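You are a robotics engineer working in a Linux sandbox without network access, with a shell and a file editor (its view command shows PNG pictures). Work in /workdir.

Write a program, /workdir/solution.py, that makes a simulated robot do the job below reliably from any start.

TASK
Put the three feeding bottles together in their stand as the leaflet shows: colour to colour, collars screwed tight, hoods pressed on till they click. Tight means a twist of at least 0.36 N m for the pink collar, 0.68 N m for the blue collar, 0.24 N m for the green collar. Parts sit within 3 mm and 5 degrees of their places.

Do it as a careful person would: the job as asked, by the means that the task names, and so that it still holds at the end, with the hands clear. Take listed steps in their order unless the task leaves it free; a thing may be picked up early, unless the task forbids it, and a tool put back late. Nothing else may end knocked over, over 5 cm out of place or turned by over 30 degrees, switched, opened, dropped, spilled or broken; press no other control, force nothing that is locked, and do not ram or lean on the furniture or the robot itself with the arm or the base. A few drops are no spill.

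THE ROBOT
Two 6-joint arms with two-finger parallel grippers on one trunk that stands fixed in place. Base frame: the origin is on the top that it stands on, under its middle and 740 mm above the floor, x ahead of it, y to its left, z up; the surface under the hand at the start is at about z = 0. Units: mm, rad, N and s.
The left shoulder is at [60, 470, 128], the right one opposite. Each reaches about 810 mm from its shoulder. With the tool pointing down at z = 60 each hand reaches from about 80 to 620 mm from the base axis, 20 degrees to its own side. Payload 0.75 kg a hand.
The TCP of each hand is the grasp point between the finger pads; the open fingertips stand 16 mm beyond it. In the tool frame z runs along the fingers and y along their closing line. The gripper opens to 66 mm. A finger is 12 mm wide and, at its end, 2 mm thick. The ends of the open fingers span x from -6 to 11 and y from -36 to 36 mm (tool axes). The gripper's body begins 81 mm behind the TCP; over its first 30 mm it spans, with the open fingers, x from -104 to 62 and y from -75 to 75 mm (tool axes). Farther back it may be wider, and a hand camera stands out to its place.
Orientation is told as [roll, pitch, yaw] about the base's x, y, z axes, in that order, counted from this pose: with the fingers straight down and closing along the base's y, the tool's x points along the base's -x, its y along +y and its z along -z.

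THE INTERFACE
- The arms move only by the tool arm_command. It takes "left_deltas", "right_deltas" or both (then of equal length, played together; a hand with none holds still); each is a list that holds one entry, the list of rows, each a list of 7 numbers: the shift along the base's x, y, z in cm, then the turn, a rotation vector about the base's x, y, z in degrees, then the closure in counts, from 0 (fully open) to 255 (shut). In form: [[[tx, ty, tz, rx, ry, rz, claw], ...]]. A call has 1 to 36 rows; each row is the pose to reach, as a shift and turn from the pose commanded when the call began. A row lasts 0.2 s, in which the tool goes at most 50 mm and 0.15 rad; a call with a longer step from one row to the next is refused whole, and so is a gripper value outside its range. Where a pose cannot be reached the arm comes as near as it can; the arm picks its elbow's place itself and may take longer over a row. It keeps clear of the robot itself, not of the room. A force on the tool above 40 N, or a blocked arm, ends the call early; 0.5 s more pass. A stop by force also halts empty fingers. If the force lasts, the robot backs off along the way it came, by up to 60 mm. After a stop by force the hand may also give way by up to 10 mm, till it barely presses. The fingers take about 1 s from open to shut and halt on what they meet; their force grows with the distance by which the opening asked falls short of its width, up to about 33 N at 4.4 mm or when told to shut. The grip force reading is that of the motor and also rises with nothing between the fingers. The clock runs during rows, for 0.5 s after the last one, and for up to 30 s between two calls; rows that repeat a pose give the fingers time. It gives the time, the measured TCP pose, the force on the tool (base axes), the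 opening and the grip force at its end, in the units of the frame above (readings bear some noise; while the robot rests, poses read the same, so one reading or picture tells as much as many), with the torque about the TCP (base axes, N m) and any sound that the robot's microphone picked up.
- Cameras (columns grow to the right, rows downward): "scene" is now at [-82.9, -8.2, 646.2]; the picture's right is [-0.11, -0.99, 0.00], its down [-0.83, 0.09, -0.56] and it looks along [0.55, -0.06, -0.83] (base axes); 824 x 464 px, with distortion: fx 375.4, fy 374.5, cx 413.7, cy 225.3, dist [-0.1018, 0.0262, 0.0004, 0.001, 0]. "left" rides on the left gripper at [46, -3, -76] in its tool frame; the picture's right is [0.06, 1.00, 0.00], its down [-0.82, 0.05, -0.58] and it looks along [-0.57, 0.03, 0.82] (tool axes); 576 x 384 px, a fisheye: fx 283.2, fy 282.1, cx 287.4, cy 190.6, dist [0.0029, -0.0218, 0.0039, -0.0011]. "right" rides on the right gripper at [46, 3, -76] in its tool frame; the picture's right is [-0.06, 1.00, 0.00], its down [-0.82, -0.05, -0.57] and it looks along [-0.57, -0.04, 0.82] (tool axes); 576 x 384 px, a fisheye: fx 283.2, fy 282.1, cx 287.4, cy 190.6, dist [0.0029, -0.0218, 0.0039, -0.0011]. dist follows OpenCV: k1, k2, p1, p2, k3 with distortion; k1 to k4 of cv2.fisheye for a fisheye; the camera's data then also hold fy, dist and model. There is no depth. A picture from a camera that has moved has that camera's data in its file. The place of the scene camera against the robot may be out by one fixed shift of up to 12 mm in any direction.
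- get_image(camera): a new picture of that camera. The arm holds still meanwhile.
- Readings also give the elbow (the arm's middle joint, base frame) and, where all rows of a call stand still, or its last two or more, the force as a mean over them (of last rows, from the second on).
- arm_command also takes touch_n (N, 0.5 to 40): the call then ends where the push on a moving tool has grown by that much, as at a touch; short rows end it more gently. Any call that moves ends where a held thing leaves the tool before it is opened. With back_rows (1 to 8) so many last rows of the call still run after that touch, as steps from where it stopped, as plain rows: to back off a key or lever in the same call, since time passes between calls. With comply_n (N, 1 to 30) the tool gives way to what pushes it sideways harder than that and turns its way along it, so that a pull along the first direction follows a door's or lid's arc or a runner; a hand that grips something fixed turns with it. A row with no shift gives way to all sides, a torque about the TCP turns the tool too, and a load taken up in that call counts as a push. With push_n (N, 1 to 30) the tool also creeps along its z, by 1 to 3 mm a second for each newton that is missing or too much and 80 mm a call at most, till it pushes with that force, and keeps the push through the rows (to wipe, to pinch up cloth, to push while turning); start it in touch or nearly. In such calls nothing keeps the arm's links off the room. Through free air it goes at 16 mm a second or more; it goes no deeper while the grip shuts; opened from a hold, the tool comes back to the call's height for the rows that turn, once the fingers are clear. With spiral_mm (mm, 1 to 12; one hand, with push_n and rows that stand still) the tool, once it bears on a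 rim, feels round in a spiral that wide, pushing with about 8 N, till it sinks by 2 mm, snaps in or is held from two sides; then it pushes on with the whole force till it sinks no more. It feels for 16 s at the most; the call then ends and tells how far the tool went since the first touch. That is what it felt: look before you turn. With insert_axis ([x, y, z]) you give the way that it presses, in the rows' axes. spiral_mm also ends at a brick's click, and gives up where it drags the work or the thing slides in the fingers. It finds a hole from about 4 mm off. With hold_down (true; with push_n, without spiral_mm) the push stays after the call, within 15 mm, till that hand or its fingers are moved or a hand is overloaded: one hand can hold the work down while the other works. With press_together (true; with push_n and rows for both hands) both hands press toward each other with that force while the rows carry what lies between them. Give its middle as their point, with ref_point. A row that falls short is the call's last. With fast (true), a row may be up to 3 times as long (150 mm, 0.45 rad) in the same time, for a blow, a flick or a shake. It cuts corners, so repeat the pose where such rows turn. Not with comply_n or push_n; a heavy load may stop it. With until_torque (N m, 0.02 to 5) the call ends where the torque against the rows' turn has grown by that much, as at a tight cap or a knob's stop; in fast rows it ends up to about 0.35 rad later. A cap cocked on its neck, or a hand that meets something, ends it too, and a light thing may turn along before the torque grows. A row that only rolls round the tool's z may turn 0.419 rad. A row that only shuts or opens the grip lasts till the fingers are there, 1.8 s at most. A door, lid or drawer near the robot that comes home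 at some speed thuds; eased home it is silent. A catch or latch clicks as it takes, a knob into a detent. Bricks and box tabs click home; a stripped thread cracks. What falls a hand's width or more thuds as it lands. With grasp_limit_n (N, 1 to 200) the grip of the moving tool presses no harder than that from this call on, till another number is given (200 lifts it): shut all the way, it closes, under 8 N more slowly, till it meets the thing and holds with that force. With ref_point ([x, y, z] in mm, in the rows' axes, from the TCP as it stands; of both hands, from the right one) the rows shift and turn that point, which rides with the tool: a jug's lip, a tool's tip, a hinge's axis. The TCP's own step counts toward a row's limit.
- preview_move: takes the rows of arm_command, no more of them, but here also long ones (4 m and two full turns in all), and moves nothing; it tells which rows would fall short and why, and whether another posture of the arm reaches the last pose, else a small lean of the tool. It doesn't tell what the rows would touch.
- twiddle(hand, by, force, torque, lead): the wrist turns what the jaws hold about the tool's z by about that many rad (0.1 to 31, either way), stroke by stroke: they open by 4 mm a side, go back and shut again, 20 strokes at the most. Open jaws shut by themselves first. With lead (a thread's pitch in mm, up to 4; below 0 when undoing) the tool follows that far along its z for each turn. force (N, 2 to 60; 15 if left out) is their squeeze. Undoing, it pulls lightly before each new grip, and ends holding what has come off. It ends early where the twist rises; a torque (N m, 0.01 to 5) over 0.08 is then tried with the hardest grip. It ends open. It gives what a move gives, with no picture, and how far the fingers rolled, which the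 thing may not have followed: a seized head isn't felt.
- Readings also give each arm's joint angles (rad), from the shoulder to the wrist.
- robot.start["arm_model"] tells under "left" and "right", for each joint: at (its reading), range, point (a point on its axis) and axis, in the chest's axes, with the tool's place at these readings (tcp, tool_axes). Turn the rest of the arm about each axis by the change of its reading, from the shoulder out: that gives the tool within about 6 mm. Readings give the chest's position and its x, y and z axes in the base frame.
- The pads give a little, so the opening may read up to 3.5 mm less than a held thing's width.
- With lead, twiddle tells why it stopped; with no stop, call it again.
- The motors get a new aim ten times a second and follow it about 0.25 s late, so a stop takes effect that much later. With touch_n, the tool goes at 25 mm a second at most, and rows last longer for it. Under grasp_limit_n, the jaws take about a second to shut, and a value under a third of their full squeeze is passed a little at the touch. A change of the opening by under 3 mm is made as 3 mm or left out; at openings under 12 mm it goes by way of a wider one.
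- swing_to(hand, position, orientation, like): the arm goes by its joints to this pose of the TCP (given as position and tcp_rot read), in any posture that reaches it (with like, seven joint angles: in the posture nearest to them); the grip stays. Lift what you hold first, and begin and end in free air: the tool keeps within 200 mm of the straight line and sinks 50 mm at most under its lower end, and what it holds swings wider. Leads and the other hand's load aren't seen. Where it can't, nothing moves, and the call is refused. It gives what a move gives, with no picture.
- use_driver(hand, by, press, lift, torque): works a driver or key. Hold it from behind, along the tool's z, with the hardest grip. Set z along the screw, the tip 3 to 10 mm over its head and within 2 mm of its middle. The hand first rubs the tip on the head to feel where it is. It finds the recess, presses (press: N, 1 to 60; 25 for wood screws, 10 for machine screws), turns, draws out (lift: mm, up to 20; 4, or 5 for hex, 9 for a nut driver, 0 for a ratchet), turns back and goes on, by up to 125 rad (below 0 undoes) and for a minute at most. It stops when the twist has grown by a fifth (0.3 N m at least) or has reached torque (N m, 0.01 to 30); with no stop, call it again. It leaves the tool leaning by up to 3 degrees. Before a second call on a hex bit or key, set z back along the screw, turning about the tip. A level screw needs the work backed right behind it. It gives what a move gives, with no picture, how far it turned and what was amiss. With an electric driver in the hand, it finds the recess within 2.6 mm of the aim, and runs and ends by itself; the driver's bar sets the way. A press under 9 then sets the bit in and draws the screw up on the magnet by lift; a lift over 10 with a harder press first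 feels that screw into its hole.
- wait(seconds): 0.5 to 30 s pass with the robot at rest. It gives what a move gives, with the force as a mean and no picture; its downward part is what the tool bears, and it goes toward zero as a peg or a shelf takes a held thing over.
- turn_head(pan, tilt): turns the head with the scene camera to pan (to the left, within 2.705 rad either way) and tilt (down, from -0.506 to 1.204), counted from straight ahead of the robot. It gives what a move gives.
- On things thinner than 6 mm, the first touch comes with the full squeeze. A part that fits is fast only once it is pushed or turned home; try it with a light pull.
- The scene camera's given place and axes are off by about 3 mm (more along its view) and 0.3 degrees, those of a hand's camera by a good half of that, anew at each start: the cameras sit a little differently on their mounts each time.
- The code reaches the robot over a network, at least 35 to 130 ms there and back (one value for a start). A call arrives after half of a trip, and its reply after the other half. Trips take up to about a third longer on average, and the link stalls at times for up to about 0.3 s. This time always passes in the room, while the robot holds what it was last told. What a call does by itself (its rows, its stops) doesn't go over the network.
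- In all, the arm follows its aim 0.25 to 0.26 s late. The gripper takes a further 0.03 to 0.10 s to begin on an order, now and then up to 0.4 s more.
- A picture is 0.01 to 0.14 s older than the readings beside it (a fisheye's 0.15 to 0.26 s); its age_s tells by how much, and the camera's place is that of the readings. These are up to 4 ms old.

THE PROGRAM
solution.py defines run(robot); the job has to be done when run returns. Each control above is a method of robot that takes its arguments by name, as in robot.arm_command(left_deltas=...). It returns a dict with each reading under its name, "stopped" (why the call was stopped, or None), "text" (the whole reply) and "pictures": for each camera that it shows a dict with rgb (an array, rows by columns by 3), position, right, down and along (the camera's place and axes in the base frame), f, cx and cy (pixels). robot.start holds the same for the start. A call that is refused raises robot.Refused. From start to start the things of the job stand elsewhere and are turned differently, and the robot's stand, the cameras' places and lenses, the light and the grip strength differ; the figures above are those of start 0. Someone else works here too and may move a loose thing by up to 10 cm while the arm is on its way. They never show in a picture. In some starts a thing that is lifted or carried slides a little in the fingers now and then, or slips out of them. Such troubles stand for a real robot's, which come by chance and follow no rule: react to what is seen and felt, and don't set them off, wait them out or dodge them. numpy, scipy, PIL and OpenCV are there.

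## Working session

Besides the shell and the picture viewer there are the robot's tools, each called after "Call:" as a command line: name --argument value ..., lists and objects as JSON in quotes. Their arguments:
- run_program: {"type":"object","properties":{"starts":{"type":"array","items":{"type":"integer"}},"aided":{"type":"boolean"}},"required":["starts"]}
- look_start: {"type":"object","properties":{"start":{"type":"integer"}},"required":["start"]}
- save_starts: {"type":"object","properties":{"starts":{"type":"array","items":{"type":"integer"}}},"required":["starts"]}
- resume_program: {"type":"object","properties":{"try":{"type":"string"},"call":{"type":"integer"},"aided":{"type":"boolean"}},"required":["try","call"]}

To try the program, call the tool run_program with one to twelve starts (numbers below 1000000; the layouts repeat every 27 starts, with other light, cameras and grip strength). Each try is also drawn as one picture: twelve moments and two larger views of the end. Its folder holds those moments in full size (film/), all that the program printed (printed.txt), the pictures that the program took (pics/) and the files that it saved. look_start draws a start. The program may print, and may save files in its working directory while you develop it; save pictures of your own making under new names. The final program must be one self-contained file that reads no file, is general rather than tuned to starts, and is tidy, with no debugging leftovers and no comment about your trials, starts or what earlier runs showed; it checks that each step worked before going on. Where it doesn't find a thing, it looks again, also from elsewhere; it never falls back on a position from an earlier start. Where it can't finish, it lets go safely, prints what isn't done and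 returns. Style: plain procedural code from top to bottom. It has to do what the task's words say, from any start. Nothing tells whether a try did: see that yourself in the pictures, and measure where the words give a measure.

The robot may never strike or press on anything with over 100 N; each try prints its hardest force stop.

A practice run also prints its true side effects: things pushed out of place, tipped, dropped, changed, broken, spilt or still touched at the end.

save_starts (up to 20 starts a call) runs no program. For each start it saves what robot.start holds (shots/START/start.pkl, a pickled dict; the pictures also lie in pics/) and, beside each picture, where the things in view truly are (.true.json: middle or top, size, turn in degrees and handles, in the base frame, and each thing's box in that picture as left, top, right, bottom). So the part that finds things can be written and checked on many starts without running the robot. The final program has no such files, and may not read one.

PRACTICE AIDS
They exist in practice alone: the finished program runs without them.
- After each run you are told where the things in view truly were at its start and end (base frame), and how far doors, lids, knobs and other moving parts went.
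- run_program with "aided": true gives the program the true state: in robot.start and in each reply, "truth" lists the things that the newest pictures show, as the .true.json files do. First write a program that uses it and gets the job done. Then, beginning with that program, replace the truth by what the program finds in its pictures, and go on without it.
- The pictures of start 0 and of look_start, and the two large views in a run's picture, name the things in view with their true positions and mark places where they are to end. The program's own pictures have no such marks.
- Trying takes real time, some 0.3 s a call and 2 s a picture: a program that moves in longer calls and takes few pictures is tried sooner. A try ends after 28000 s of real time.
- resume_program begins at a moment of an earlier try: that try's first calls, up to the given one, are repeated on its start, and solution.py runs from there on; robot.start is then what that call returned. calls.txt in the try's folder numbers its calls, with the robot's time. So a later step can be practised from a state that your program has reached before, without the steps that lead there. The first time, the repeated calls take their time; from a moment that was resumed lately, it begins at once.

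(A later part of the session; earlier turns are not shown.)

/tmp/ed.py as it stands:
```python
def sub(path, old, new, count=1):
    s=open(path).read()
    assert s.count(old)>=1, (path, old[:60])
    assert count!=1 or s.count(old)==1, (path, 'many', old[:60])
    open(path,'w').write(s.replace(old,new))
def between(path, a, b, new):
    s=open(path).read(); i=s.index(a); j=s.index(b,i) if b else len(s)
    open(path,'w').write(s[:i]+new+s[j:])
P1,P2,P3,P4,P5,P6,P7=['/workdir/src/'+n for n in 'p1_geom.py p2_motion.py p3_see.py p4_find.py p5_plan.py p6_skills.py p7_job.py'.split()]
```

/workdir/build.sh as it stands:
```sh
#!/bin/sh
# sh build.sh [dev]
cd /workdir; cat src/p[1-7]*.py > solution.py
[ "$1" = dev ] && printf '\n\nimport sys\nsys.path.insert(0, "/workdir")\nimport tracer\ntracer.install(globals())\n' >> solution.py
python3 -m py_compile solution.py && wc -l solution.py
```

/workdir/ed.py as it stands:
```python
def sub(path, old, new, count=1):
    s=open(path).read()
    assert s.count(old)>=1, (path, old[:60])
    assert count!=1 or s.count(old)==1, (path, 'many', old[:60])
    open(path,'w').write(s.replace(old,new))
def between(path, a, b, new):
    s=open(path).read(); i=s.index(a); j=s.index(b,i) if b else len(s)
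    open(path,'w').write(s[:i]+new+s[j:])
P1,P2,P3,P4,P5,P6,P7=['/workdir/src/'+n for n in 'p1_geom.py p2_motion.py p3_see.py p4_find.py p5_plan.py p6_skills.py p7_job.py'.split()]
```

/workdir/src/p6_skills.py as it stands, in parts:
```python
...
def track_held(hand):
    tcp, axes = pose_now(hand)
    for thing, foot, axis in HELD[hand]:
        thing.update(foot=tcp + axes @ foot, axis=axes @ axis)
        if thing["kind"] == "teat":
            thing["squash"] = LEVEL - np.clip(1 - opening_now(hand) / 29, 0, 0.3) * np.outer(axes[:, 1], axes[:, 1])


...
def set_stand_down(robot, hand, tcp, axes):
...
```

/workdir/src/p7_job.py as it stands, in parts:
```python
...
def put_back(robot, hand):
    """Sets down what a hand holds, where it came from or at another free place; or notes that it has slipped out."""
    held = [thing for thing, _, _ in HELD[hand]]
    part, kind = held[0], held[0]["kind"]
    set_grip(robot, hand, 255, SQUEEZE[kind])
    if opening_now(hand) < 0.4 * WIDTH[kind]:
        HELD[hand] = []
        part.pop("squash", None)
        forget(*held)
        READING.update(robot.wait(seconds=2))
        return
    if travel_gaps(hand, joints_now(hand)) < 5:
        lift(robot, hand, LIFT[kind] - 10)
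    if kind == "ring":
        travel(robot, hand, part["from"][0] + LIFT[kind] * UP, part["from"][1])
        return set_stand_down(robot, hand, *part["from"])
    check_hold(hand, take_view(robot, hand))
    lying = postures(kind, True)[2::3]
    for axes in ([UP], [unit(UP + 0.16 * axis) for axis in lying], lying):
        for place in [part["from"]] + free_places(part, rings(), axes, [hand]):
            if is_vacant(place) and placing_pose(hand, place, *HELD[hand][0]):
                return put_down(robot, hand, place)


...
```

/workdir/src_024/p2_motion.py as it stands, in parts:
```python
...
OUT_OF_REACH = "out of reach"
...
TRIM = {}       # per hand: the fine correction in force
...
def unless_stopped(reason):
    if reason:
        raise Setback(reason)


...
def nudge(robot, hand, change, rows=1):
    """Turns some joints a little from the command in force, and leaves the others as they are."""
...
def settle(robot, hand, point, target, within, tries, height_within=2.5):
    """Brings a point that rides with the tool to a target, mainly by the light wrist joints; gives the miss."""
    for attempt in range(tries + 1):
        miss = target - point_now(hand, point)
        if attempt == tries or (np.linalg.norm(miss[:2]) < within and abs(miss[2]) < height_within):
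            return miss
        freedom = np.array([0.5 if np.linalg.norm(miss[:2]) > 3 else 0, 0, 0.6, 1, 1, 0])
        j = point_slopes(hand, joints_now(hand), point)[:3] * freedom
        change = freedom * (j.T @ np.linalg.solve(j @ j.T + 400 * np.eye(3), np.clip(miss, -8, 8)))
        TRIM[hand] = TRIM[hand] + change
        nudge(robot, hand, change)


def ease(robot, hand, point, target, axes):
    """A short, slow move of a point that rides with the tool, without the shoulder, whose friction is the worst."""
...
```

```bash
cd /workdir && cut -c1-200 /tmp/f7/out.txt | sed -n '95,135p;225,300p'
```

```text
FAKE: slid
 130   133    check_hold -> <latex teat [ 509.8 -270.0   48.4] 0°> err [-0.2 -0.4 -0.5] true z 72 tilt 0 yaw 0 in tool [25.2 -0.0 24.6] [-46.2   0.1 -33.9] sup 1.00 w 23.0 
 130   133   put_in  right <latex teat [544.4  45.6 136.6] 0° in pink>
 134   138    follow_stand ->  err [-0.1 -1.4 -0.5]  err [-0.7 -1.5 -0.5] 
 134   138    check_hold -> <latex teat [544.9  45.4 180.8] 0°> err [-0.3 -0.9 -0.9] true z 205 tilt 0 yaw 0 in tool [25.2 -0.0 24.7] [-46.2   0.0 -33.9] sup 1.00 w 23.0 
 134   138    seat_seen -> off [ 0.1  0.3 43.8] lean 0.2 seat-nominal [0.5 0.1 0.4] sup 1.00/0.9 1.00/0.1 0.95/0.8 err [-0.3 -0.9 -0.9] true z 205 tilt 0 yaw 0 
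FAKE: slip
FAKE: dropped latex teat 31
      ! 135 the held thing left the tool | None
Setback: the held thing left the tool
 135   140  put_back  right
 139   146  look_around 
 140   146   command_anew -> left off [ 0.1 -0.0 -0.1] 
 142   150   command_anew -> right off [0.0 0.0 0.3] 
 146   154   search -> missing [] 
 146   154  look_around -> missing []
            <pink hood [ 506.9 -372.1    7.5] 16°> err [-0.1 -0.6 -0.2] true z 31 tilt 16 yaw 0
            <pink ring [544.3  45.0  17.6] 0°> err [-0.7 -1.5 -0.5]
            <pink collar [672.8  79.5   4.6] 8°> err [-0.6 -1.5  0.0] true z 16 tilt 9 yaw 0
            <pink bottle [544.3  45.0  17.6] 0° in pink> err [-0.7 -1.4 -0.5] true z 81 tilt 0 yaw 0
            <blue ring [461.0  59.9  17.5] 0°> err [-0.3 -1.5 -0.5]
            <blue bottle [461.0  59.9  17.5] 0° in blue> err [-0.3 -1.4 -0.5] true z 81 tilt 0 yaw 0
            <blue hood [500.9 302.0   7.6] 0°> err [-0.1 -2.1 -0.1] true z 32 tilt 0 yaw 0
            <blue collar [580.7 289.1   8.4] 0°> err [-0.2 -2.0 -0.1] true z 20 tilt 0 yaw 0
            <green hood [369.1 186.1   7.6] 0°> err [ 0.1 -1.9 -0.1] true z 32 tilt 0 yaw 0
            <green ring [377.5  74.9  17.6] 0°> err [-0.1 -1.4 -0.5]
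            <green collar [364.1 -49.2   8.4] 0°> err [ 0.1 -1.1 -0.1] true z 20 tilt 0 yaw 0
            <green bottle [377.5  74.9  17.6] 0° in green> err [-0.1 -1.3 -0.5] true z 81 tilt 0 yaw 0
            <latex teat [ 622.7 -242.9    7.8] 0°> err [-0.3 -0.9 -0.2] true z 31 tilt 0 yaw 0
            <latex teat [663.9 162.3   3.9] 16°> err [-0.6 -1.7 -0.0] true z 26 tilt 17 yaw 0
            <latex teat [629.4  44.5   8.4] 0°> err [-0.9 -1.4  0.4] true z 31 tilt 0 yaw 0 
 146   154  transfer  <latex teat [663.9 162.3   3.9] 16°> <latex teat [544.3  45.0 136.6] 0° in pink>
 146   154   watching_joints -> right [514.3 -86.4 156.9] axes(tilt 42 head 76) 
 151   161   follow_stand ->  err [ 0.7 -2.1 -0.4]  err [ 0.1 -2.0 -0.4] 
 151   161   refit -> <latex teat [663.9 162.3   4.2] 17°> err [-0.5 -1.7  0.2] true z 26 tilt 17 yaw 0 sup 0.99 
 151   161   pick_up  left <latex teat [663.9 162.3   4.2] 17°> axes(tilt 35 head -22)
 152   163    settle -> [-0.4 -0.2 -1.5] F [0.0 0.0 0.0] w 46.0 
 153   164    close_on -> left teat F [0.0 0.0 2.3] w 23.0 
 155   166    check_hold -> <latex teat [663.8 161.2  49.3] 17°> err [-0.2 -1.9 -0.3] true z 72 tilt 17 yaw 0 in tool [21.3 -0.3 23.8] [-43.9   0.1 -36.8] sup 1.00 w 23.0 
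 155   166   put_in  left <latex teat [544.3  45.0 136.6] 0° in pink>
 159   169    follow_stand ->  err [ 0.2 -1.8 -0.4]  err [-0.4 -1.8 -0.4] 
 269   272    check_hold -> <green collar [378.0  74.6 135.0] 0°> err [ 0.1 -2.1 -0.6] true z 147 tilt 0 yaw 0 in tool [ 9.0 -0.2 22.3] [-22.1  -0.0 -52.9] sup 0.91 w 54.3 
 269   272    seat_seen -> off [ 0.4  0.4 -0.1] lean 0.5 seat-nominal [-0.0 -0.0 -0.0] sup 0.91/0.7 1.00/0.2 0.99/0.7 err [ 0.2 -2.2 -0.7] true z 147 tilt 0 yaw 0 
 274   275    follow_stand ->  err [ 0.2 -2.0 -0.4]  err [-0.3 -2.0 -0.2] 
 274   275     seat_seen -> off [ 0.0 -0.0 -0.2] lean 0.7 seat-nominal [-0.2 -0.0  0.1] sup 0.90/0.8 1.00/0.4 1.00/0.8 err [ 0.0 -2.1 -0.5] true z 147 tilt 0 yaw 0 
 274   275    check_seated -> True 
 274   275  move_aside  <pink collar [672.8  79.5   4.6] 8°> <green ring [377.8  74.3  17.6] 0°> <blue ring [461.3  59.3  17.7] 0°> <pink ring [544.6  44.5  17.9] 0°>
 274   275  screw_collar  <green ring [377.8  74.3  17.6] 0°> plan(left tilt 4 first -41 stroke 110 hold h58 tilt 76 merit 24)
FAKE: moved blue hood
 279   282   follow_stand ->  err [ 0.1 -0.7 -0.8]  err [-0.5 -0.8 -0.6] 
 279   282    search -> missing [] 
 279   282   find_again -> <blue hood [500.9 302.0   7.6] 0°> => <blue hood [449.5 278.7   7.3] 0°> err [-0.3 -2.1 -0.5] true z 32 tilt 0 yaw 0 
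 280   284   settle -> [-0.0  0.1  0.3] F [0.0 0.0 0.0] w 66.0 
 281   285   close_on -> right bottle F [0.0 0.0 0.0] w 52.0 
 285   288   follow_stand ->  err [ 0.3 -2.0 -0.5]  err [-0.3 -1.9 -0.3] 
 286   290   settle -> [-0.7 -0.3 -0.2] F [0.0 0.0 0.0] w 66.0 
 289   296   screw_stroke -> turned 0 head -151/-151.24 own 0.12 hold -0.09 wary 0 z 144.8 F [ 0.0  0.0 15.3] w 54.3 hold F [0.0 0.0 0.0] w 52.0 
 293   306   screw_stroke -> turned 110 head -151/-151.24 own 0.12 hold -0.07 wary 0 z 144.0 F [ 0.0  0.0 15.4] w 54.3 hold F [0.0 0.0 0.0] w 52.0 
 297   316   screw_stroke -> turned 220 head -151/-151.24 own 0.11 hold -0.07 wary 0 z 143.1 F [ 0.0  0.0 15.3] w 54.3 hold F [0.0 0.0 0.0] w 52.0 
 301   326   screw_stroke -> turned 330 head -151/-151.24 own 0.14 hold -0.09 wary 0 z 142.2 F [ 0.0  0.0 16.3] w 54.3 hold F [0.0 0.0 0.0] w 52.0 
 305   336   screw_stroke -> turned 440 head -151/-151.24 own 0.15 hold -0.07 wary 0 z 141.3 F [ 0.0  0.0 15.1] w 54.3 hold F [0.0 0.0 0.0] w 52.0 
 309   349   screw_stroke -> turned 550 head -151/-151.24 own 0.14 hold -0.07 wary 0 z 140.5 F [ 0.0  0.0 17.1] w 54.3 hold F [0.0 0.0 0.0] w 52.0 
      ! 313 torque | None
 314   362   screw_stroke -> turned 660 head -149/-149.32 own 0.58 hold -0.56 wary 6 z 139.6 F [ 0.0  0.0 16.9] w 54.3 hold F [0.0 0.0 0.0] w 52.0 
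 320   370   command_anew -> left off [ 0.3  0.2 -0.3] 
 324   374   follow_stand ->  err [ 0.1 -0.7 -0.9]  err [-0.5 -0.8 -0.7] 
 324   374  transfer  <green hood [369.1 186.1   7.6] 0°> <green hood [377.7  75.5 145.2] 0° in green>
 328   376   follow_stand ->  err [-0.1 -1.4 -0.6]  err [-0.7 -1.4 -0.4] 
 328   376   refit -> <green hood [368.9 186.2   7.4] 0°> err [-0.1 -1.8 -0.3] true z 32 tilt 0 yaw 0 sup 1.00 
 328   376   pick_up  left <green hood [368.9 186.2   7.4] 0°> axes(tilt 22 head -60)
 329   379    settle -> [-0.0  0.2  0.2] F [0.0 0.0 0.0] w 66.0 
 330   380    close_on -> left hood F [0.0 0.0 0.4] w 53.0 
 332   381    check_hold -> <green hood [368.6 185.8  62.1] 0°> err [ 0.0 -2.0 -0.6] true z 87 tilt 0 yaw 0 in tool [ 8.7 -0.2 22.0] [-21.9  -0.0 -53.0] sup 0.99 w 53.0 
 332   381   put_in  left <green hood [377.7  75.5 145.2] 0° in green>
 336   385    follow_stand ->  err [ 0.3 -1.9 -0.6]  err [-0.3 -2.1 -0.4] 
 336   385    check_hold -> <green hood [377.6  75.2 200.0] 0°> err [ 0.1 -2.2 -0.7] true z 225 tilt 0 yaw 0 in tool [ 8.6 -0.1 21.9] [-21.9   0.0 -53.0] sup 0.99 w 53.0 
 336   385    seat_seen -> off [-0.2  1.0 54.4] lean 0.1 seat-nominal [-0.2 -0.1  0.2] sup 0.99/0.8 0.90/0.2 0.97/0.8 err [ 0.1 -2.2 -0.7] true z 225 tilt 0 yaw 0 
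 336   385    hook_on {} attempt 0
 337   387     settle -> [-0.4 -0.2 -0.7] F [0.0 0.0 0.0] w 53.0 
 338   388     settle -> [ 0.6 -0.0  0.2] F [0.0 0.0 0.0] w 53.0 
 339   389     ease -> miss [0.7 0.5 0.6] turn 0.5 F [0.0 0.0 0.0] w 53.0 
 340   391     ease -> miss [-1.5  1.8 -4.8] turn 0.8 F [0.0 0.0 0.9] w 53.0 
 341   392     ease -> miss [ 1.2 -1.8 -1.7] turn 0.4 F [ 0.0  0.0 10.2] w 53.0 
 341   392    hooked {} height -0.3
 344   392    follow_stand ->  err [ 0.2 -2.0 -0.6]  err [-0.4 -2.0 -0.3] 
 344   392    check_hold -> <green hood [376.5  76.0 145.4] 0°> err [ 0.1 -2.1 -0.7] true z 170 tilt 0 yaw 0 in tool [ 8.7 -0.1 22.0] [-21.9   0.0 -53.0] sup 1.00 w 53.0 
 344   392    seat_seen -> off [-1.0  1.8 -0.2] lean 0.3 seat-nominal [-0.3 -0.1  0.1] sup 1.00/0.5 0.00/0.0 1.00/0.5 err [ 0.1 -2.1 -0.7] true z 170 tilt 0 yaw 0 
 349   395    follow_stand ->  err [ 0.2 -2.0 -0.5]  err [-0.4 -1.9 -0.2] 
 349   395     seat_seen -> off [ 0.1 -0.1 -0.2] lean 0.2 seat-nominal [-0.3 -0.1  0.1] sup 1.00/0.7 1.00/0.2 0.98/0.6 err [-0.0 -2.2 -0.5] true z 170 tilt 0 yaw 0 
 349   395    check_seated -> True 
 349   395  press_hood  <green hood [377.8  74.2 145.5] 0° in green>
 349   395   pressing_pose -> left axes(tilt 10 head -51) 
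 354   399   follow_stand ->  err [ 0.0 -1.9 -0.3]  err [-0.6 -1.8  0.0] 
 354   399    seat_seen -> off [ 0.1  0.2 -0.1] lean 0.4 seat-nominal [-0.3 -0.1  0.0] sup 1.00/0.6 1.00/0.4 0.95/0.6 err [-0.2 -2.0 -0.4] true z 170 tilt 0 yaw 0 
 354   399   check_seated -> True 
 355   401   settle -> [-0.3 -0.4 -0.3] F [0.0 0.0 0.0] w -0.3 
 356   402   push 4 tip [-0.8  1.7 -0.6] F [0.0 0.0 2.9] w -0.3
 357   403   push 12 tip [-2.8  4.2 -0.6] F [0.0 0.0 7.3] w -0.3
 358   404   push 18 tip [ 0.0 -1.5 -0.6] F [ 0.0  0.0 17.6] w -0.3
      ! 359 None | snap
 359   405   push 23 tip [-3.9  3.1 -0.5] F [ 0.0  0.0 24.3] w -0.3
 360   406   push 23 tip [ 0.9 -3.1 -0.6] F [0.0 0.0 2.5] w -0.3
 364   408   follow_stand ->  err [ 0.0 -1.9 -0.2]  err [-0.5 -1.8  0.2] 
 366   412  command_anew -> right off [ 0.4 -0.2  0.5] 
 370   416  follow_stand ->  err [-0.1 -1.1 -0.0]  err [-0.7 -0.9  0.3] 
 370   416  move_aside  <latex teat [629.4  44.5   8.4] 0°> <green ring [377.5  75.1  18.0] 0°> <blue ring [461.0  60.3  18.1] 0°> <pink ring [544.3  45.5  18.4] 0°>
 370   416  move_aside  <latex teat [629.4  44.5   8.4] 0°> <green ring [377.5  75.1  18.0] 0°> <blue ring [461.0  60.3  18.1] 0°> <pink ring [544.3  45.5  18.4] 0°>
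 370   416  move_aside  <pink collar [672.8  79.5   4.6] 8°> <green ring [377.5  75.1  18.0] 0°> <blue ring [461.0  60.3  18.1] 0°> <pink ring [544.3  45.5  18.4] 0°>
 370   416  move_aside  <pink collar [672.8  79.5   4.6] 8°> <green ring [377.5  75.1  18.0] 0°> <blue ring [461.0  60.3  18.1] 0°> <pink ring [544.3  45.5  18.4] 0°>
 373   416  follow_stand ->  err [-0.2 -0.9  0.1]  err [-0.8 -0.8  0.4] 
Not done: the collar of the pink bottle isn't in place
Not done: the hood of the pink bottle isn't in place
Not done: the teat of the blue bottle isn't in place
Not done: the collar of the blue bottle isn't in place
Not done: the hood of the blue bottle isn't in place
 373   416  END ["the collar of the pink bottle isn't in place", "the hood of the pink bottle isn't in place", "the teat of the blue bottle isn't in place", "the collar of the blue bottle isn't in pla
```

```bash
cd /workdir && cat src/p5*.py
```

```text
# ---------------------------------------------------------------- planning

PARTS = ("bottle", "teat", "collar", "hood")    # in the leaflet's order
GRIP_POINT = np.array([3.0, 0.0, 8.0])          # the middle of the pads, in tool axes
APPROACH = 70                                   # how far a hand comes and goes along its fingers
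GRIP_HEIGHT = {"ring": 17, "bottle": 86, "teat": 23.5, "collar": 11, "hood": 15}
OPENING = {"ring": 22, "bottle": 66, "teat": 46, "collar": 66, "hood": 66}
LIFT = {"ring": 80, "bottle": 52, "teat": 45, "collar": 62, "hood": 55}
SEAT = {"bottle": 0, "teat": 119, "collar": 117.5, "hood": 128}     # above the ring's foot
THREAD_DEPTH, THREAD_TURN = 6, 760              # mm and degrees from laid on to tight

# Cylinders (radius, from, to) that cover a thing at rest; circles of balls (spread, height, radius) in the hand.
BULK = {"ring": [(32, 0, 22), (50, -10, 0)], "bottle": [(27, 0, 104), (20.5, 104, 125)],
        "teat": [(20.2, 0, 9), (14.6, 9, 27), (6, 27, 46)], "collar": [(27.5, 0, 23)],
        "hood": [(27, 0, 36), (21, 36, 48.5)]}
LOAD = {"ring": [(28, 6, 24)], "bottle": [(13, 13, 15), (0, 42, 29), (0, 76, 29), (0, 106, 24)],
        "teat": [(10, 7, 11), (0, 32, 15)], "collar": [(14, 11.5, 14)], "hood": [(13, 13, 15), (0, 26, 26)]}
HELD = {hand: [] for hand in HANDS}     # what a hand carries: each thing, with its foot and axis in tool axes
PEDESTALS = np.array([[60, side * 470, 100, 0, 0, 1, 115, 100] for side in (1, -1)])
BAND_IN_VIEW = 12       # from this tilt of the grip on, the hand's camera shows a bottle's band
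MISFIRES = []           # hand, TCP and tool axes of each grip that has come to nothing
CHANCE = np.random.default_rng(1)


def without(things, some):
    return [t for t in things if not any(t is s for s in some)]


def rings():
    """The stand's rings, from one end to the other."""
    found = sorted((t for t in THINGS if t["kind"] == "ring"), key=name_of)
    if len(found) == 3:
        middle = min(found, key=lambda t: sum(np.linalg.norm(t["foot"] - o["foot"]) for o in found))
        found = without(found, [middle])
        found.insert(1, middle)
    return found


def ring_of(colour):
    return next(ring for ring in rings() if ring["colour"] == colour)


def stack_of(colour, things=THINGS):
    """The parts that are seated over a ring, from the bottom up."""
    return sorted((t for t in things if t["ring"] == colour), key=lambda t: PARTS.index(t["kind"]))


def carried():
    return [thing for hand in HANDS for thing, _, _ in HELD[hand]]


def loose_parts():
    return without([t for t in THINGS if t["kind"] != "ring" and not t["ring"]], carried())


def seat_of(kind, ring):
    """A part as it sits in its place over a ring."""
    return {"kind": kind, "colour": "latex" if kind == "teat" else ring["colour"],
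            "foot": ring["foot"] + SEAT[kind] * UP, "axis": UP, "ring": ring["colour"]}


def filled(stand, last="collar"):
    """The stand with all parts in it up to a kind."""
    return stand + [seat_of(kind, ring) for ring in stand for kind in PARTS[:PARTS.index(last) + 1]]


def obstacles(things):
    rows = [[*(t["foot"] + t["axis"] * (low + high) / 2), *t["axis"], radius, (high - low) / 2]
            for t in things for radius, low, high in BULK[t["kind"]]]
    return np.array(rows + ROOM["cloth"]).reshape(-1, 8)


def load_balls(hand):
    rows = [[*(foot + frame_of(axis) @ [spread * np.cos(a), spread * np.sin(a), height]), radius]
            for thing, foot, axis in HELD[hand] for spread, height, radius in LOAD[thing["kind"]]
            for a in np.arange(6 if spread else 1) * np.pi / 3]
    return np.array(rows).reshape(-1, 4)


def clearance(centres, radii, things, floor_weight):
    """The least gap between each set of balls and the things and the room."""
    gaps = cylinder_distances(centres, obstacles(things))
    for box in ("leaflet", "easel"):
        gaps = np.minimum(gaps, box_distances(centres, ROOM[box]) - 8)
    gaps[..., :-ON_LINKS] = np.minimum(gaps[..., :-ON_LINKS], cylinder_distances(centres[..., :-ON_LINKS, :], PEDESTALS))
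    floor = np.minimum(centres[..., 2], box_distances(centres, ROOM["mat"]))
    return np.minimum(gaps - radii, floor_weight * (floor - radii)).min(-1)


def stations(hand, tcp, axes, lift):
    """The joints at a grip, on the way to it, and lifted from it."""
    back = APPROACH * axes[..., 2]
    places = [tcp, tcp - back / 2, tcp - back] + [tcp + share * lift * UP for share in (0.5, 1) if lift]
    return inverse(ARM[hand], np.array(places), axes)


def rate_grips(hand, tcp, axes, opening, lift, things, touched, least=2):
    """How well a hand can come to each of some poses and lift from there; 0 where it can't."""
    joints = stations(hand, tcp, axes, lift)
    room, gap = joint_room(joints).min(0) + 0.01 * (2 - least), np.full(len(tcp), 22.0)
    for station in joints:
        left = (room > 0) & (gap > least)
        if left.any():
            centres, radii = arm_balls(hand, station[left], opening)
            gap[left] = np.min([gap[left], clearance(centres, radii, without(things, touched), 3), np.min(
                cylinder_distances(centres[:, ON_FINGERS:], obstacles(touched)) - radii[ON_FINGERS:], 1)], 0)
    return (room > 0) * (gap > least) * (12 * np.log1p(np.maximum(gap, 0) / 4) + 25 * np.clip(room, 0, 0.3))


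def is_over(thing, other):
    return np.linalg.norm((middle_of(thing) - other["foot"])[:2]) < 25


def rate_at(hand, place, tcp, axes, things, least=2):
    """Rates grips on a part at this place, where the fingers may come near it and the parts under it."""
    touched = [place] + [t for t in things if t["ring"] and is_over(place, t)]
    return rate_grips(hand, tcp, axes, OPENING[place["kind"]], LIFT[place["kind"]], things, touched, least)


TILTS = np.r_[-22.5:46:7.5, 50, 54, 57.5, 61, 64, 68, 75:151:7.5]     # finest where the arms reach farthest
HEADINGS = np.arange(0, 360, 7.5)
GRIPS = tool_axes(*combinations(TILTS, HEADINGS)[::-1])     # relative to an upright part


def grip_tcp(thing, axes):
    """The TCP at a grip; a part that is awkward to get at is taken with the fingertips, a bottle by its waist."""
    height, spot = GRIP_HEIGHT[thing["kind"]], GRIP_POINT
    if thing.get("awkward"):
        height, spot = (50, spot) if thing["kind"] == "bottle" else (height, spot + [0, 0, 4])
    return thing["foot"] + thing["axis"] * height - axes @ spot


def grip_table(hand, place, things):
    """The rating of each grip on a part, by tilt and heading against its axis."""
    axes = frame_of(place["axis"]) @ GRIPS
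    tcp = grip_tcp(place, axes)
    merit = rate_at(hand, place, tcp, axes, things)
    for _, spot, turned in (misfire for misfire in MISFIRES if misfire[0] == hand):
        unlike = np.sum((axes - turned) ** 2, (1, 2)) / 0.3 + np.sum((tcp - spot) ** 2, 1) / 400
        merit *= 1 - 0.5 * np.exp(-unlike)
    return merit.reshape(len(TILTS), -1)


def best_link(thing, goal, things):
    """Merit, hand and tool axes of the best grip that takes a part from where it is to a goal."""
    best, link, goal = 0, (0, None, None), dict(goal, awkward=thing.get("awkward"))
    for hand in HANDS:
        here = grip_table(hand, thing, things)
        if here.any():
            a, b = here.max(1), grip_table(hand, goal, without(things, [thing])).max(1)
            merit = a * b / (a + b + 1e-9) * (1 - np.abs(TILTS - 20) / 250)
            if thing["kind"] == "bottle" and goal["ring"]:
                merit *= TILTS > BAND_IN_VIEW
            liking = merit * np.where(TILTS > 38, 0.7, 1)
            i = liking.argmax()
            if liking[i] > best:
                best, link = liking[i], (merit[i], hand, frame_of(thing["axis"]) @ GRIPS[i * len(HEADINGS) + here[i].argmax()])
    return link


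def placing_pose(hand, goal, thing, foot, axis):
    """The best TCP and tool axes that bring a part, which sits so in the hand, to a goal; None if there are none."""
    axes = frame_of(goal["axis"]) @ about(2, np.radians(HEADINGS)) @ frame_of(axis).T
    merit = rate_at(hand, goal, goal["foot"] - axes @ foot, axes, without(THINGS, [thing]))
    best = axes[merit.argmax()]
    return (goal["foot"] - best @ foot, best) if merit.any() else None


def watching_joints(hand, seat, poses):
    """Joints with which a hand's camera shows a seat from the side, clear of the other hand's poses; or None."""
    other, target = OTHER[hand], seat["foot"] + 35 * UP
    centres, radii = arm_balls(other, np.vstack([joints_now(other)] + [stations(other, *pose, 60) for pose in poses]), 66)
    headings, tilts, distances = combinations(ARM[hand]["sense"] * np.arange(34, 147, 14), [18, 30, 42], [220, 270, 330])
    axes = tool_axes(headings, tilts)
    tcp = target - distances[:, None] * (axes @ unit(np.array([-1, 0, 1]))) - axes @ MOUNT[hand][0]
    joints = np.vstack([joints_now(hand), inverse(ARM[hand], tcp, axes)])
    tcp, axes = forward(ARM[hand], joints)[:2]
    rays = target - tcp - axes @ MOUNT[hand][0]
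    x, y, z = np.einsum("ni,nij->jn", unit(rays), axes)
    balls = arm_balls(hand, joints, 66)
    gaps = np.minimum(clearance(*balls, without(THINGS, carried()), 0.6),
                      ball_gaps(*balls, centres.reshape(-1, 3), np.tile(radii, len(centres))) - 15)
    gaps[0] += 6
    across = unit(np.cross(UP, rings()[2]["foot"] - rings()[0]["foot"]))
    merit = (unit(rays) @ across) ** 2 / np.maximum(np.linalg.norm(rays, axis=1), 240) * np.r_[1.45, np.ones(len(tilts))]
    merit *= (np.abs(np.degrees(np.arctan2(-x, z)) - 45) < 15) & (np.abs(y) < 0.45) & (gaps > 22) & (joint_room(joints) > 0.05)
    return joints[merit.argmax()] if merit.any() else None


def off_stand(points, stand):
    """Level distance from the line between the outer rings."""
    a, b = stand[0]["foot"][:2], stand[2]["foot"][:2]
    along = np.clip((points[..., :2] - a) @ (b - a) / np.sum((b - a) ** 2), 0, 1)
    return np.linalg.norm(points[..., :2] - a - along[..., None] * (b - a), axis=-1)


def free_places(thing, stand, axes, hands, for_both=False):
    """Places on the mat where these hands, or both, can let a part wait with one of some axes; the best first."""
    spots = np.column_stack(combinations(np.arange(330, 641, 15.0), np.arange(-450, 451, 15.0), [MAT_TOP + 20]))
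    others = obstacles(without(THINGS, [thing]))
    others[:, 6] += 0.15 * others[:, 7]
    room = cylinder_distances(spots, others)
    reaches = [np.linalg.norm(spots - ARM[hand]["shoulder"], axis=1) for hand in (HANDS if for_both else hands)]
    reach = np.max(reaches, 0) if for_both else np.min(reaches, 0)
    merit = (np.minimum(room, 85) + 0.5 * np.minimum(off_stand(spots, stand), 210)
             - 0.03 * np.linalg.norm(spots - thing["foot"], axis=1) - 0.08 * np.abs(spots[:, 0] - 470))
    merit *= (on_mat(spots) > 34) & (off_stand(spots, stand) > 105) & (room > 42) & (reach < 740)
    merit *= (np.linalg.norm((spots - middle_of(thing))[:, :2], axis=1) > 30) & (off_stand(spots, rings()) > 105)
    places = []
    while merit.max() > 0 and len(places) < 24:
        spot = spots[merit.argmax()]
        merit *= np.linalg.norm(spots - spot, axis=1) > 44
        for axis in axes:
            foot = spot - axis * HEIGHT[thing["kind"]] / 2
            foot[2] = MAT_TOP - lowest_point(thing["kind"], axis)
            places.append({"kind": thing["kind"], "colour": thing["colour"], "foot": foot, "axis": axis, "ring": None})
    return places


def is_vacant(place):
    return cylinder_distances(hull_points(place), obstacles(without(THINGS, carried()))).min() > 4


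def reaches_seat(place, part, stand):
    """Whether a part can be taken from a place straight to a seat in this stand when its turn comes."""
    kind = part["kind"]
    later = filled(stand, kind) + [t for t in without(loose_parts(), [part]) if PARTS.index(t["kind"]) >= PARTS.index(kind)]
    return any(best_link(place, seat_of(kind, ring), later)[0] > 4
               for ring in stand if part.get("for", part["colour"]) in (ring["colour"], "latex"))


def settled(place):
    """Where a part ends that is let go at a place: one that leans a little on the mat drops upright."""
    if lean_of(place["axis"]) > 20 or on_mat(place["foot"]) < 28:
        return place
    return dict(place, foot=np.append(place["foot"][:2], MAT_TOP), axis=UP)


def waiting_place(part, stand, lying=False, last_stop=True):
    """A place to which a part can be moved now, upright or on its side; from the last stop it gets to its seat."""
    hands = [hand for hand in HANDS if grip_table(hand, part, THINGS).any()]
    leaning = [unit(UP + lean * unit((part["foot"] - ARM[hand]["shoulder"]) * [1, 1, 0])) for hand in hands for lean in (0.15, 0.3)]
    stances = [postures(part["kind"], True)[2::3]] if lying else [[UP]] + [leaning] * (part["kind"] != "bottle")
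    for axes, for_both in product(stances, (False, True)) if hands else ():
        for place in free_places(part, stand, axes, hands, for_both):
            if best_link(part, place, THINGS)[0] > 3 and (not last_stop or reaches_seat(settled(place), part, stand)):
                return place
    return None


def bearing(hand, point):
    x, y, _ = point - ARM[hand]["shoulder"]
    return np.degrees(np.arctan2(y, x))


def screw_plan(ring, things):
    """How one hand holds a bottle while the other turns its collar: the turner's tilt, first heading and stroke."""
    touched = stack_of(ring["colour"], things)
    best, plan = 0, None
    for turner in HANDS:
        holder = OTHER[turner]
        tilts, headings = combinations([4, 11, 18, 25, 32], bearing(turner, ring["foot"]) + np.arange(-110, 111, 5))
        axes = tool_axes(headings, tilts)
        tcp = ring["foot"] + (SEAT["collar"] + 8) * UP - axes @ GRIP_POINT
        joints = inverse(ARM[turner], tcp, axes)
        usable = (rate_grips(turner, tcp, axes, 66, 0, things, touched) > 10) & (joints[:, 1] < 1.13) & (joints[:, 2] > 0.6)
        if not usable.any():
            continue
        turning = arm_balls(turner, joints[usable], 66)
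        leans, ways, heights = combinations([58, 67, 76, 85], bearing(holder, ring["foot"]) + np.arange(-60, 61, 6), [46, 58, 70, 82])
        hold_axes = tool_axes(ways, leans)
        hold_tcp = ring["foot"] + heights[:, None] * UP - hold_axes @ GRIP_POINT
        merit = rate_grips(holder, hold_tcp, hold_axes, 66, 0, things, touched)
        for i in np.argsort(-merit * (1 + 0.3 * np.sin(np.arange(len(merit)) ** 2)))[:min(20, np.sum(merit > 0))]:
            free = usable.copy()
            holding = arm_balls(holder, inverse(ARM[holder], hold_tcp[i], hold_axes[i]), 54)
            free[usable] = ball_gaps(*turning, *holding) > (10 if leans[i] > 70 else 22)
            runs = free.reshape(5, -1).astype(int)
            for k in range(1, runs.shape[1]):
                runs[:, k] *= runs[:, k - 1] + 1
            strokes = 5 * (runs.ravel() - 1)
            worth = (strokes >= 20) * (np.minimum(strokes, 110) + 0.01 * strokes - 0.6 * tilts + 2.5 * merit[i])
            j = worth.argmax()
            if worth[j] > best:
                stroke = min(strokes[j], 110)
                best, plan = worth[j], {"turner": turner, "tilt": tilts[j], "stroke": stroke,
                                        "first": headings[j] - (strokes[j] - stroke) / 2,
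                                        "hold_axes": hold_axes[i], "hold_height": heights[i], "hold_merit": merit[i]}
    return plan


def fit_for_work(stand, demand):
    """Whether both hands have room to work on all three bottles in a stand that stands so."""
    for ring in sorted(stand, key=lambda r: -r["foot"][0]):
        plan = screw_plan(ring, filled(stand))
        if not plan or plan["stroke"] < 55 * demand or plan["hold_merit"] < 15 * demand:
            return False
        tables = [grip_table(hand, seat_of("collar", ring), filled(stand)) for hand in HANDS]
        if min(np.sum(table.max(1) > 10) for table in tables) < 3 * demand:
            return False
    return True


def in_the_way(part, stand):
    """Whether a part lies where the stand is to go, or couldn't be brought to its seat there."""
    return (stand[1] is not rings()[1] and off_stand(hull_points(part), stand).min() < 60) or not reaches_seat(part, part, stand)


def stand_places():
    """Places for the stand, lengthwise between the arms, each with a guess at the trouble it brings."""
    parts = np.array([[t["foot"] + t["axis"] * HEIGHT[t["kind"]] * share for share in (0.2, 0.8)] for t in loose_parts()])
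    found = []
    for x, y, yaw in product((450, 462, 478, 500), (-110, -85, -60, -35, 35, 60, 85, 110), range(-30, 31, 10)):
        feet = np.array([x, y, PLATE_TOP]) + np.outer([-85, 0, 85], about(2, np.radians(yaw))[:, 0])
        if on_mat(feet).min() > 14 and box_distances(feet, ROOM["leaflet"]).min() > 58:
            stand = [dict(ring, foot=foot) for ring, foot in zip(rings(), feet)]
            crowding = np.sum(np.clip((120 - off_stand(parts.reshape(-1, 2, 3), stand).min(1)) / 35, 0, 1))
            awkward = (x - 450) / 50 + abs(abs(feet[2, 1]) - 48) / 30 + abs(yaw) / 50
            found.append((crowding + awkward + max(27 - on_mat(feet).min(), 0) / 8, stand))
    return sorted(found, key=lambda f: f[0])


def best_stand_place(demand):
    """The stand as it had best stand: fit for work, within reach, and with the fewest parts to move first."""
    least, best, weighed = 99, None, 0
    for guess, stand in stand_places():
        if weighed >= 8 and least < 3 or weighed >= 20 or least < 0.3 * guess:
            break
        if fit_for_work(stand, demand):
            weighed += 1
            for goal in (stand, [dict(ring, foot=other["foot"]) for ring, other in zip(stand, stand[::-1])]):
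                trouble = 0.3 * guess + (0 if stand_link(goal)[0] > 5 else 7)
                for part in loose_parts():
                    if trouble < least and in_the_way(part, goal):
                        trouble += 1 if trouble + 1 >= least or waiting_place(part, goal) else 4
                if trouble < least:
                    least, best = trouble, goal
    return best


def stand_link(goal):
    """Merit, hand and the two poses for carrying the stand to a goal by the wall of its middle ring."""
    stand = rings()
    headings, tilts, sides = combinations(np.arange(0, 360, 10), [-15, 0, 10, 20, 30], [-30, 30])
    axes = tool_axes(headings, tilts)
    tcp = grip_tcp(stand[1], axes) + sides[:, None] * axes[..., 1]
    yaws = [np.arctan2(*(s[2]["foot"] - s[0]["foot"])[1::-1]) for s in (stand, goal)]
    rotation = about(2, yaws[1] - yaws[0])
    end = goal[1]["foot"] + (tcp - stand[1]["foot"]) @ rotation.T, rotation @ axes
    staying = [t for t in loose_parts() if off_stand(hull_points(t), goal).min() >= 60]
    best = 0, None, None, None
    for hand in HANDS:
        a = rate_grips(hand, tcp, axes, OPENING["ring"], LIFT["ring"], staying + stand, [stand[1]])
        b = rate_grips(hand, *end, OPENING["ring"], LIFT["ring"], staying + goal, [goal[1]])
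        merit = a * b / (a + b + 1e-9) * (1 - np.abs(tilts - 10) / 100)
        i = merit.argmax()
        if merit[i] > best[0]:
            best = merit[i], hand, (tcp[i], axes[i]), (end[0][i], end[1][i])
    return best


def travel_gaps(hand, joints):
    """The room around an arm on its way, with what it carries."""
    balls = arm_balls(hand, joints, opening_now(hand) if HELD[hand] else 66, load_balls(hand))
    other = arm_balls(OTHER[hand], joints_now(OTHER[hand]), 66)
    return np.minimum(clearance(*balls, without(THINGS, carried()), 0.6), ball_gaps(*balls, *other) - 8)


def route(hand, goal):
    """Corners of a free way from the arm's joints to others; None if none is found."""
    arm, ends = ARM[hand], np.array([joints_now(hand), goal])
    tcp, axes = forward(arm, ends)[:2]
    inward = unit((arm["shoulder"] - tcp) * [1, 1, 0])
    nodes = [inverse(arm, tcp + rise * UP + pull * inward - back * axes[..., 2], axes)
             for rise, pull, back in product((0, 40, 100, 180), (0, 60, 150), (0, 60))][1:]
    nodes.append(ends[0] + CHANCE.random((40, 6)) * (ends[1] - ends[0]) + CHANCE.normal([0, -0.35, 0, 0, 0, 0], 0.2, (40, 6)))
    nodes = np.vstack([ends, np.clip(np.vstack(nodes), JOINT_LOW, JOINT_HIGH)])
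    gaps = travel_gaps(hand, nodes)
    places, turned = forward(arm, nodes)[:2]
    swings = np.arccos(np.clip((np.einsum("aij,bij->ab", turned, turned) - 1) / 2, -1, 1))
    cost = (np.hypot(np.linalg.norm(places - places[:, None], axis=2) / 42, swings / 0.13)
            + np.abs(nodes - nodes[:, None]).max(2) + 1 + np.maximum(30 - gaps, 0) / 10)
    cost[:, gaps < min(gaps[:2].min(), 14)] = np.inf
    free = set()
    for _ in range(400):
        before = dijkstra(cost, indices=0, return_predecessors=True)[1]
        if before[1] < 0:
            break
        way = [1]
        while way[0] != 0:
            way.insert(0, before[way[0]])
        for a, b in zip(way, way[1:]):
            if (a, b) not in free:
                joints = np.linspace(nodes[a], nodes[b], int(4 * cost[a, b]))
                away = np.linalg.norm(forward(arm, joints)[0][:, None] - tcp, axis=2)
                if np.any(travel_gaps(hand, joints) < np.minimum((gaps[:2] - 2 + 0.12 * away).min(1), 16)):
                    cost[a, b] = np.inf
                    break
                free.add((a, b))
        else:
            return nodes[way]
    return None
```

```bash
cd /workdir && python3 - <<'E'
from ed import *
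sub(P2, """        TRIM[hand] = TRIM[hand] + change
        nudge(robot, hand, change)
""", """        TRIM[hand] = TRIM[hand] + change
        reason = nudge(robot, hand, change)
        if reason != OUT_OF_REACH:
            unless_stopped(reason)
""")
sub(P7, """        return set_stand_down(robot, hand, *part["from"])
    check_hold""", """        return set_stand_down(robot, hand, *part["from"])
    track_held(hand)
    check_hold""")
E
sh build.sh dev; ls resume.txt 2>/dev/null; nproc; export OMP_NUM_THREADS=1; time python3 fake.py 0 13 3 1 2 2>&1 | tail -8
```

```text
2327 solution.py
2
setbacks 0 bugs 0 undone 0
13 clock 719 calls 589 [(4, [np.float64(0.83)], True), (4, [np.float64(1.04)], True), (4, [np.float64(0.72)], True)] hits 0
setbacks 0 bugs 0 undone 0
3 clock 702 calls 568 [(4, [np.float64(0.82)], True), (4, [np.float64(1.05)], True), (4, [np.float64(0.76)], True)] hits 0
setbacks 0 bugs 0 undone 0
1 clock 724 calls 595 [(4, [np.float64(0.73)], True), (4, [np.float64(1.07)], True), (4, [np.float64(0.7)], True)] hits 0
setbacks 0 bugs 0 undone 0
2 clock 724 calls 586 [(4, [np.float64(0.73)], True), (4, [np.float64(1.04)], True), (4, [np.float64(0.71)], True)] hits 0
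real	5m18.612s
user	5m16.824s
sys	0m1.581s
```

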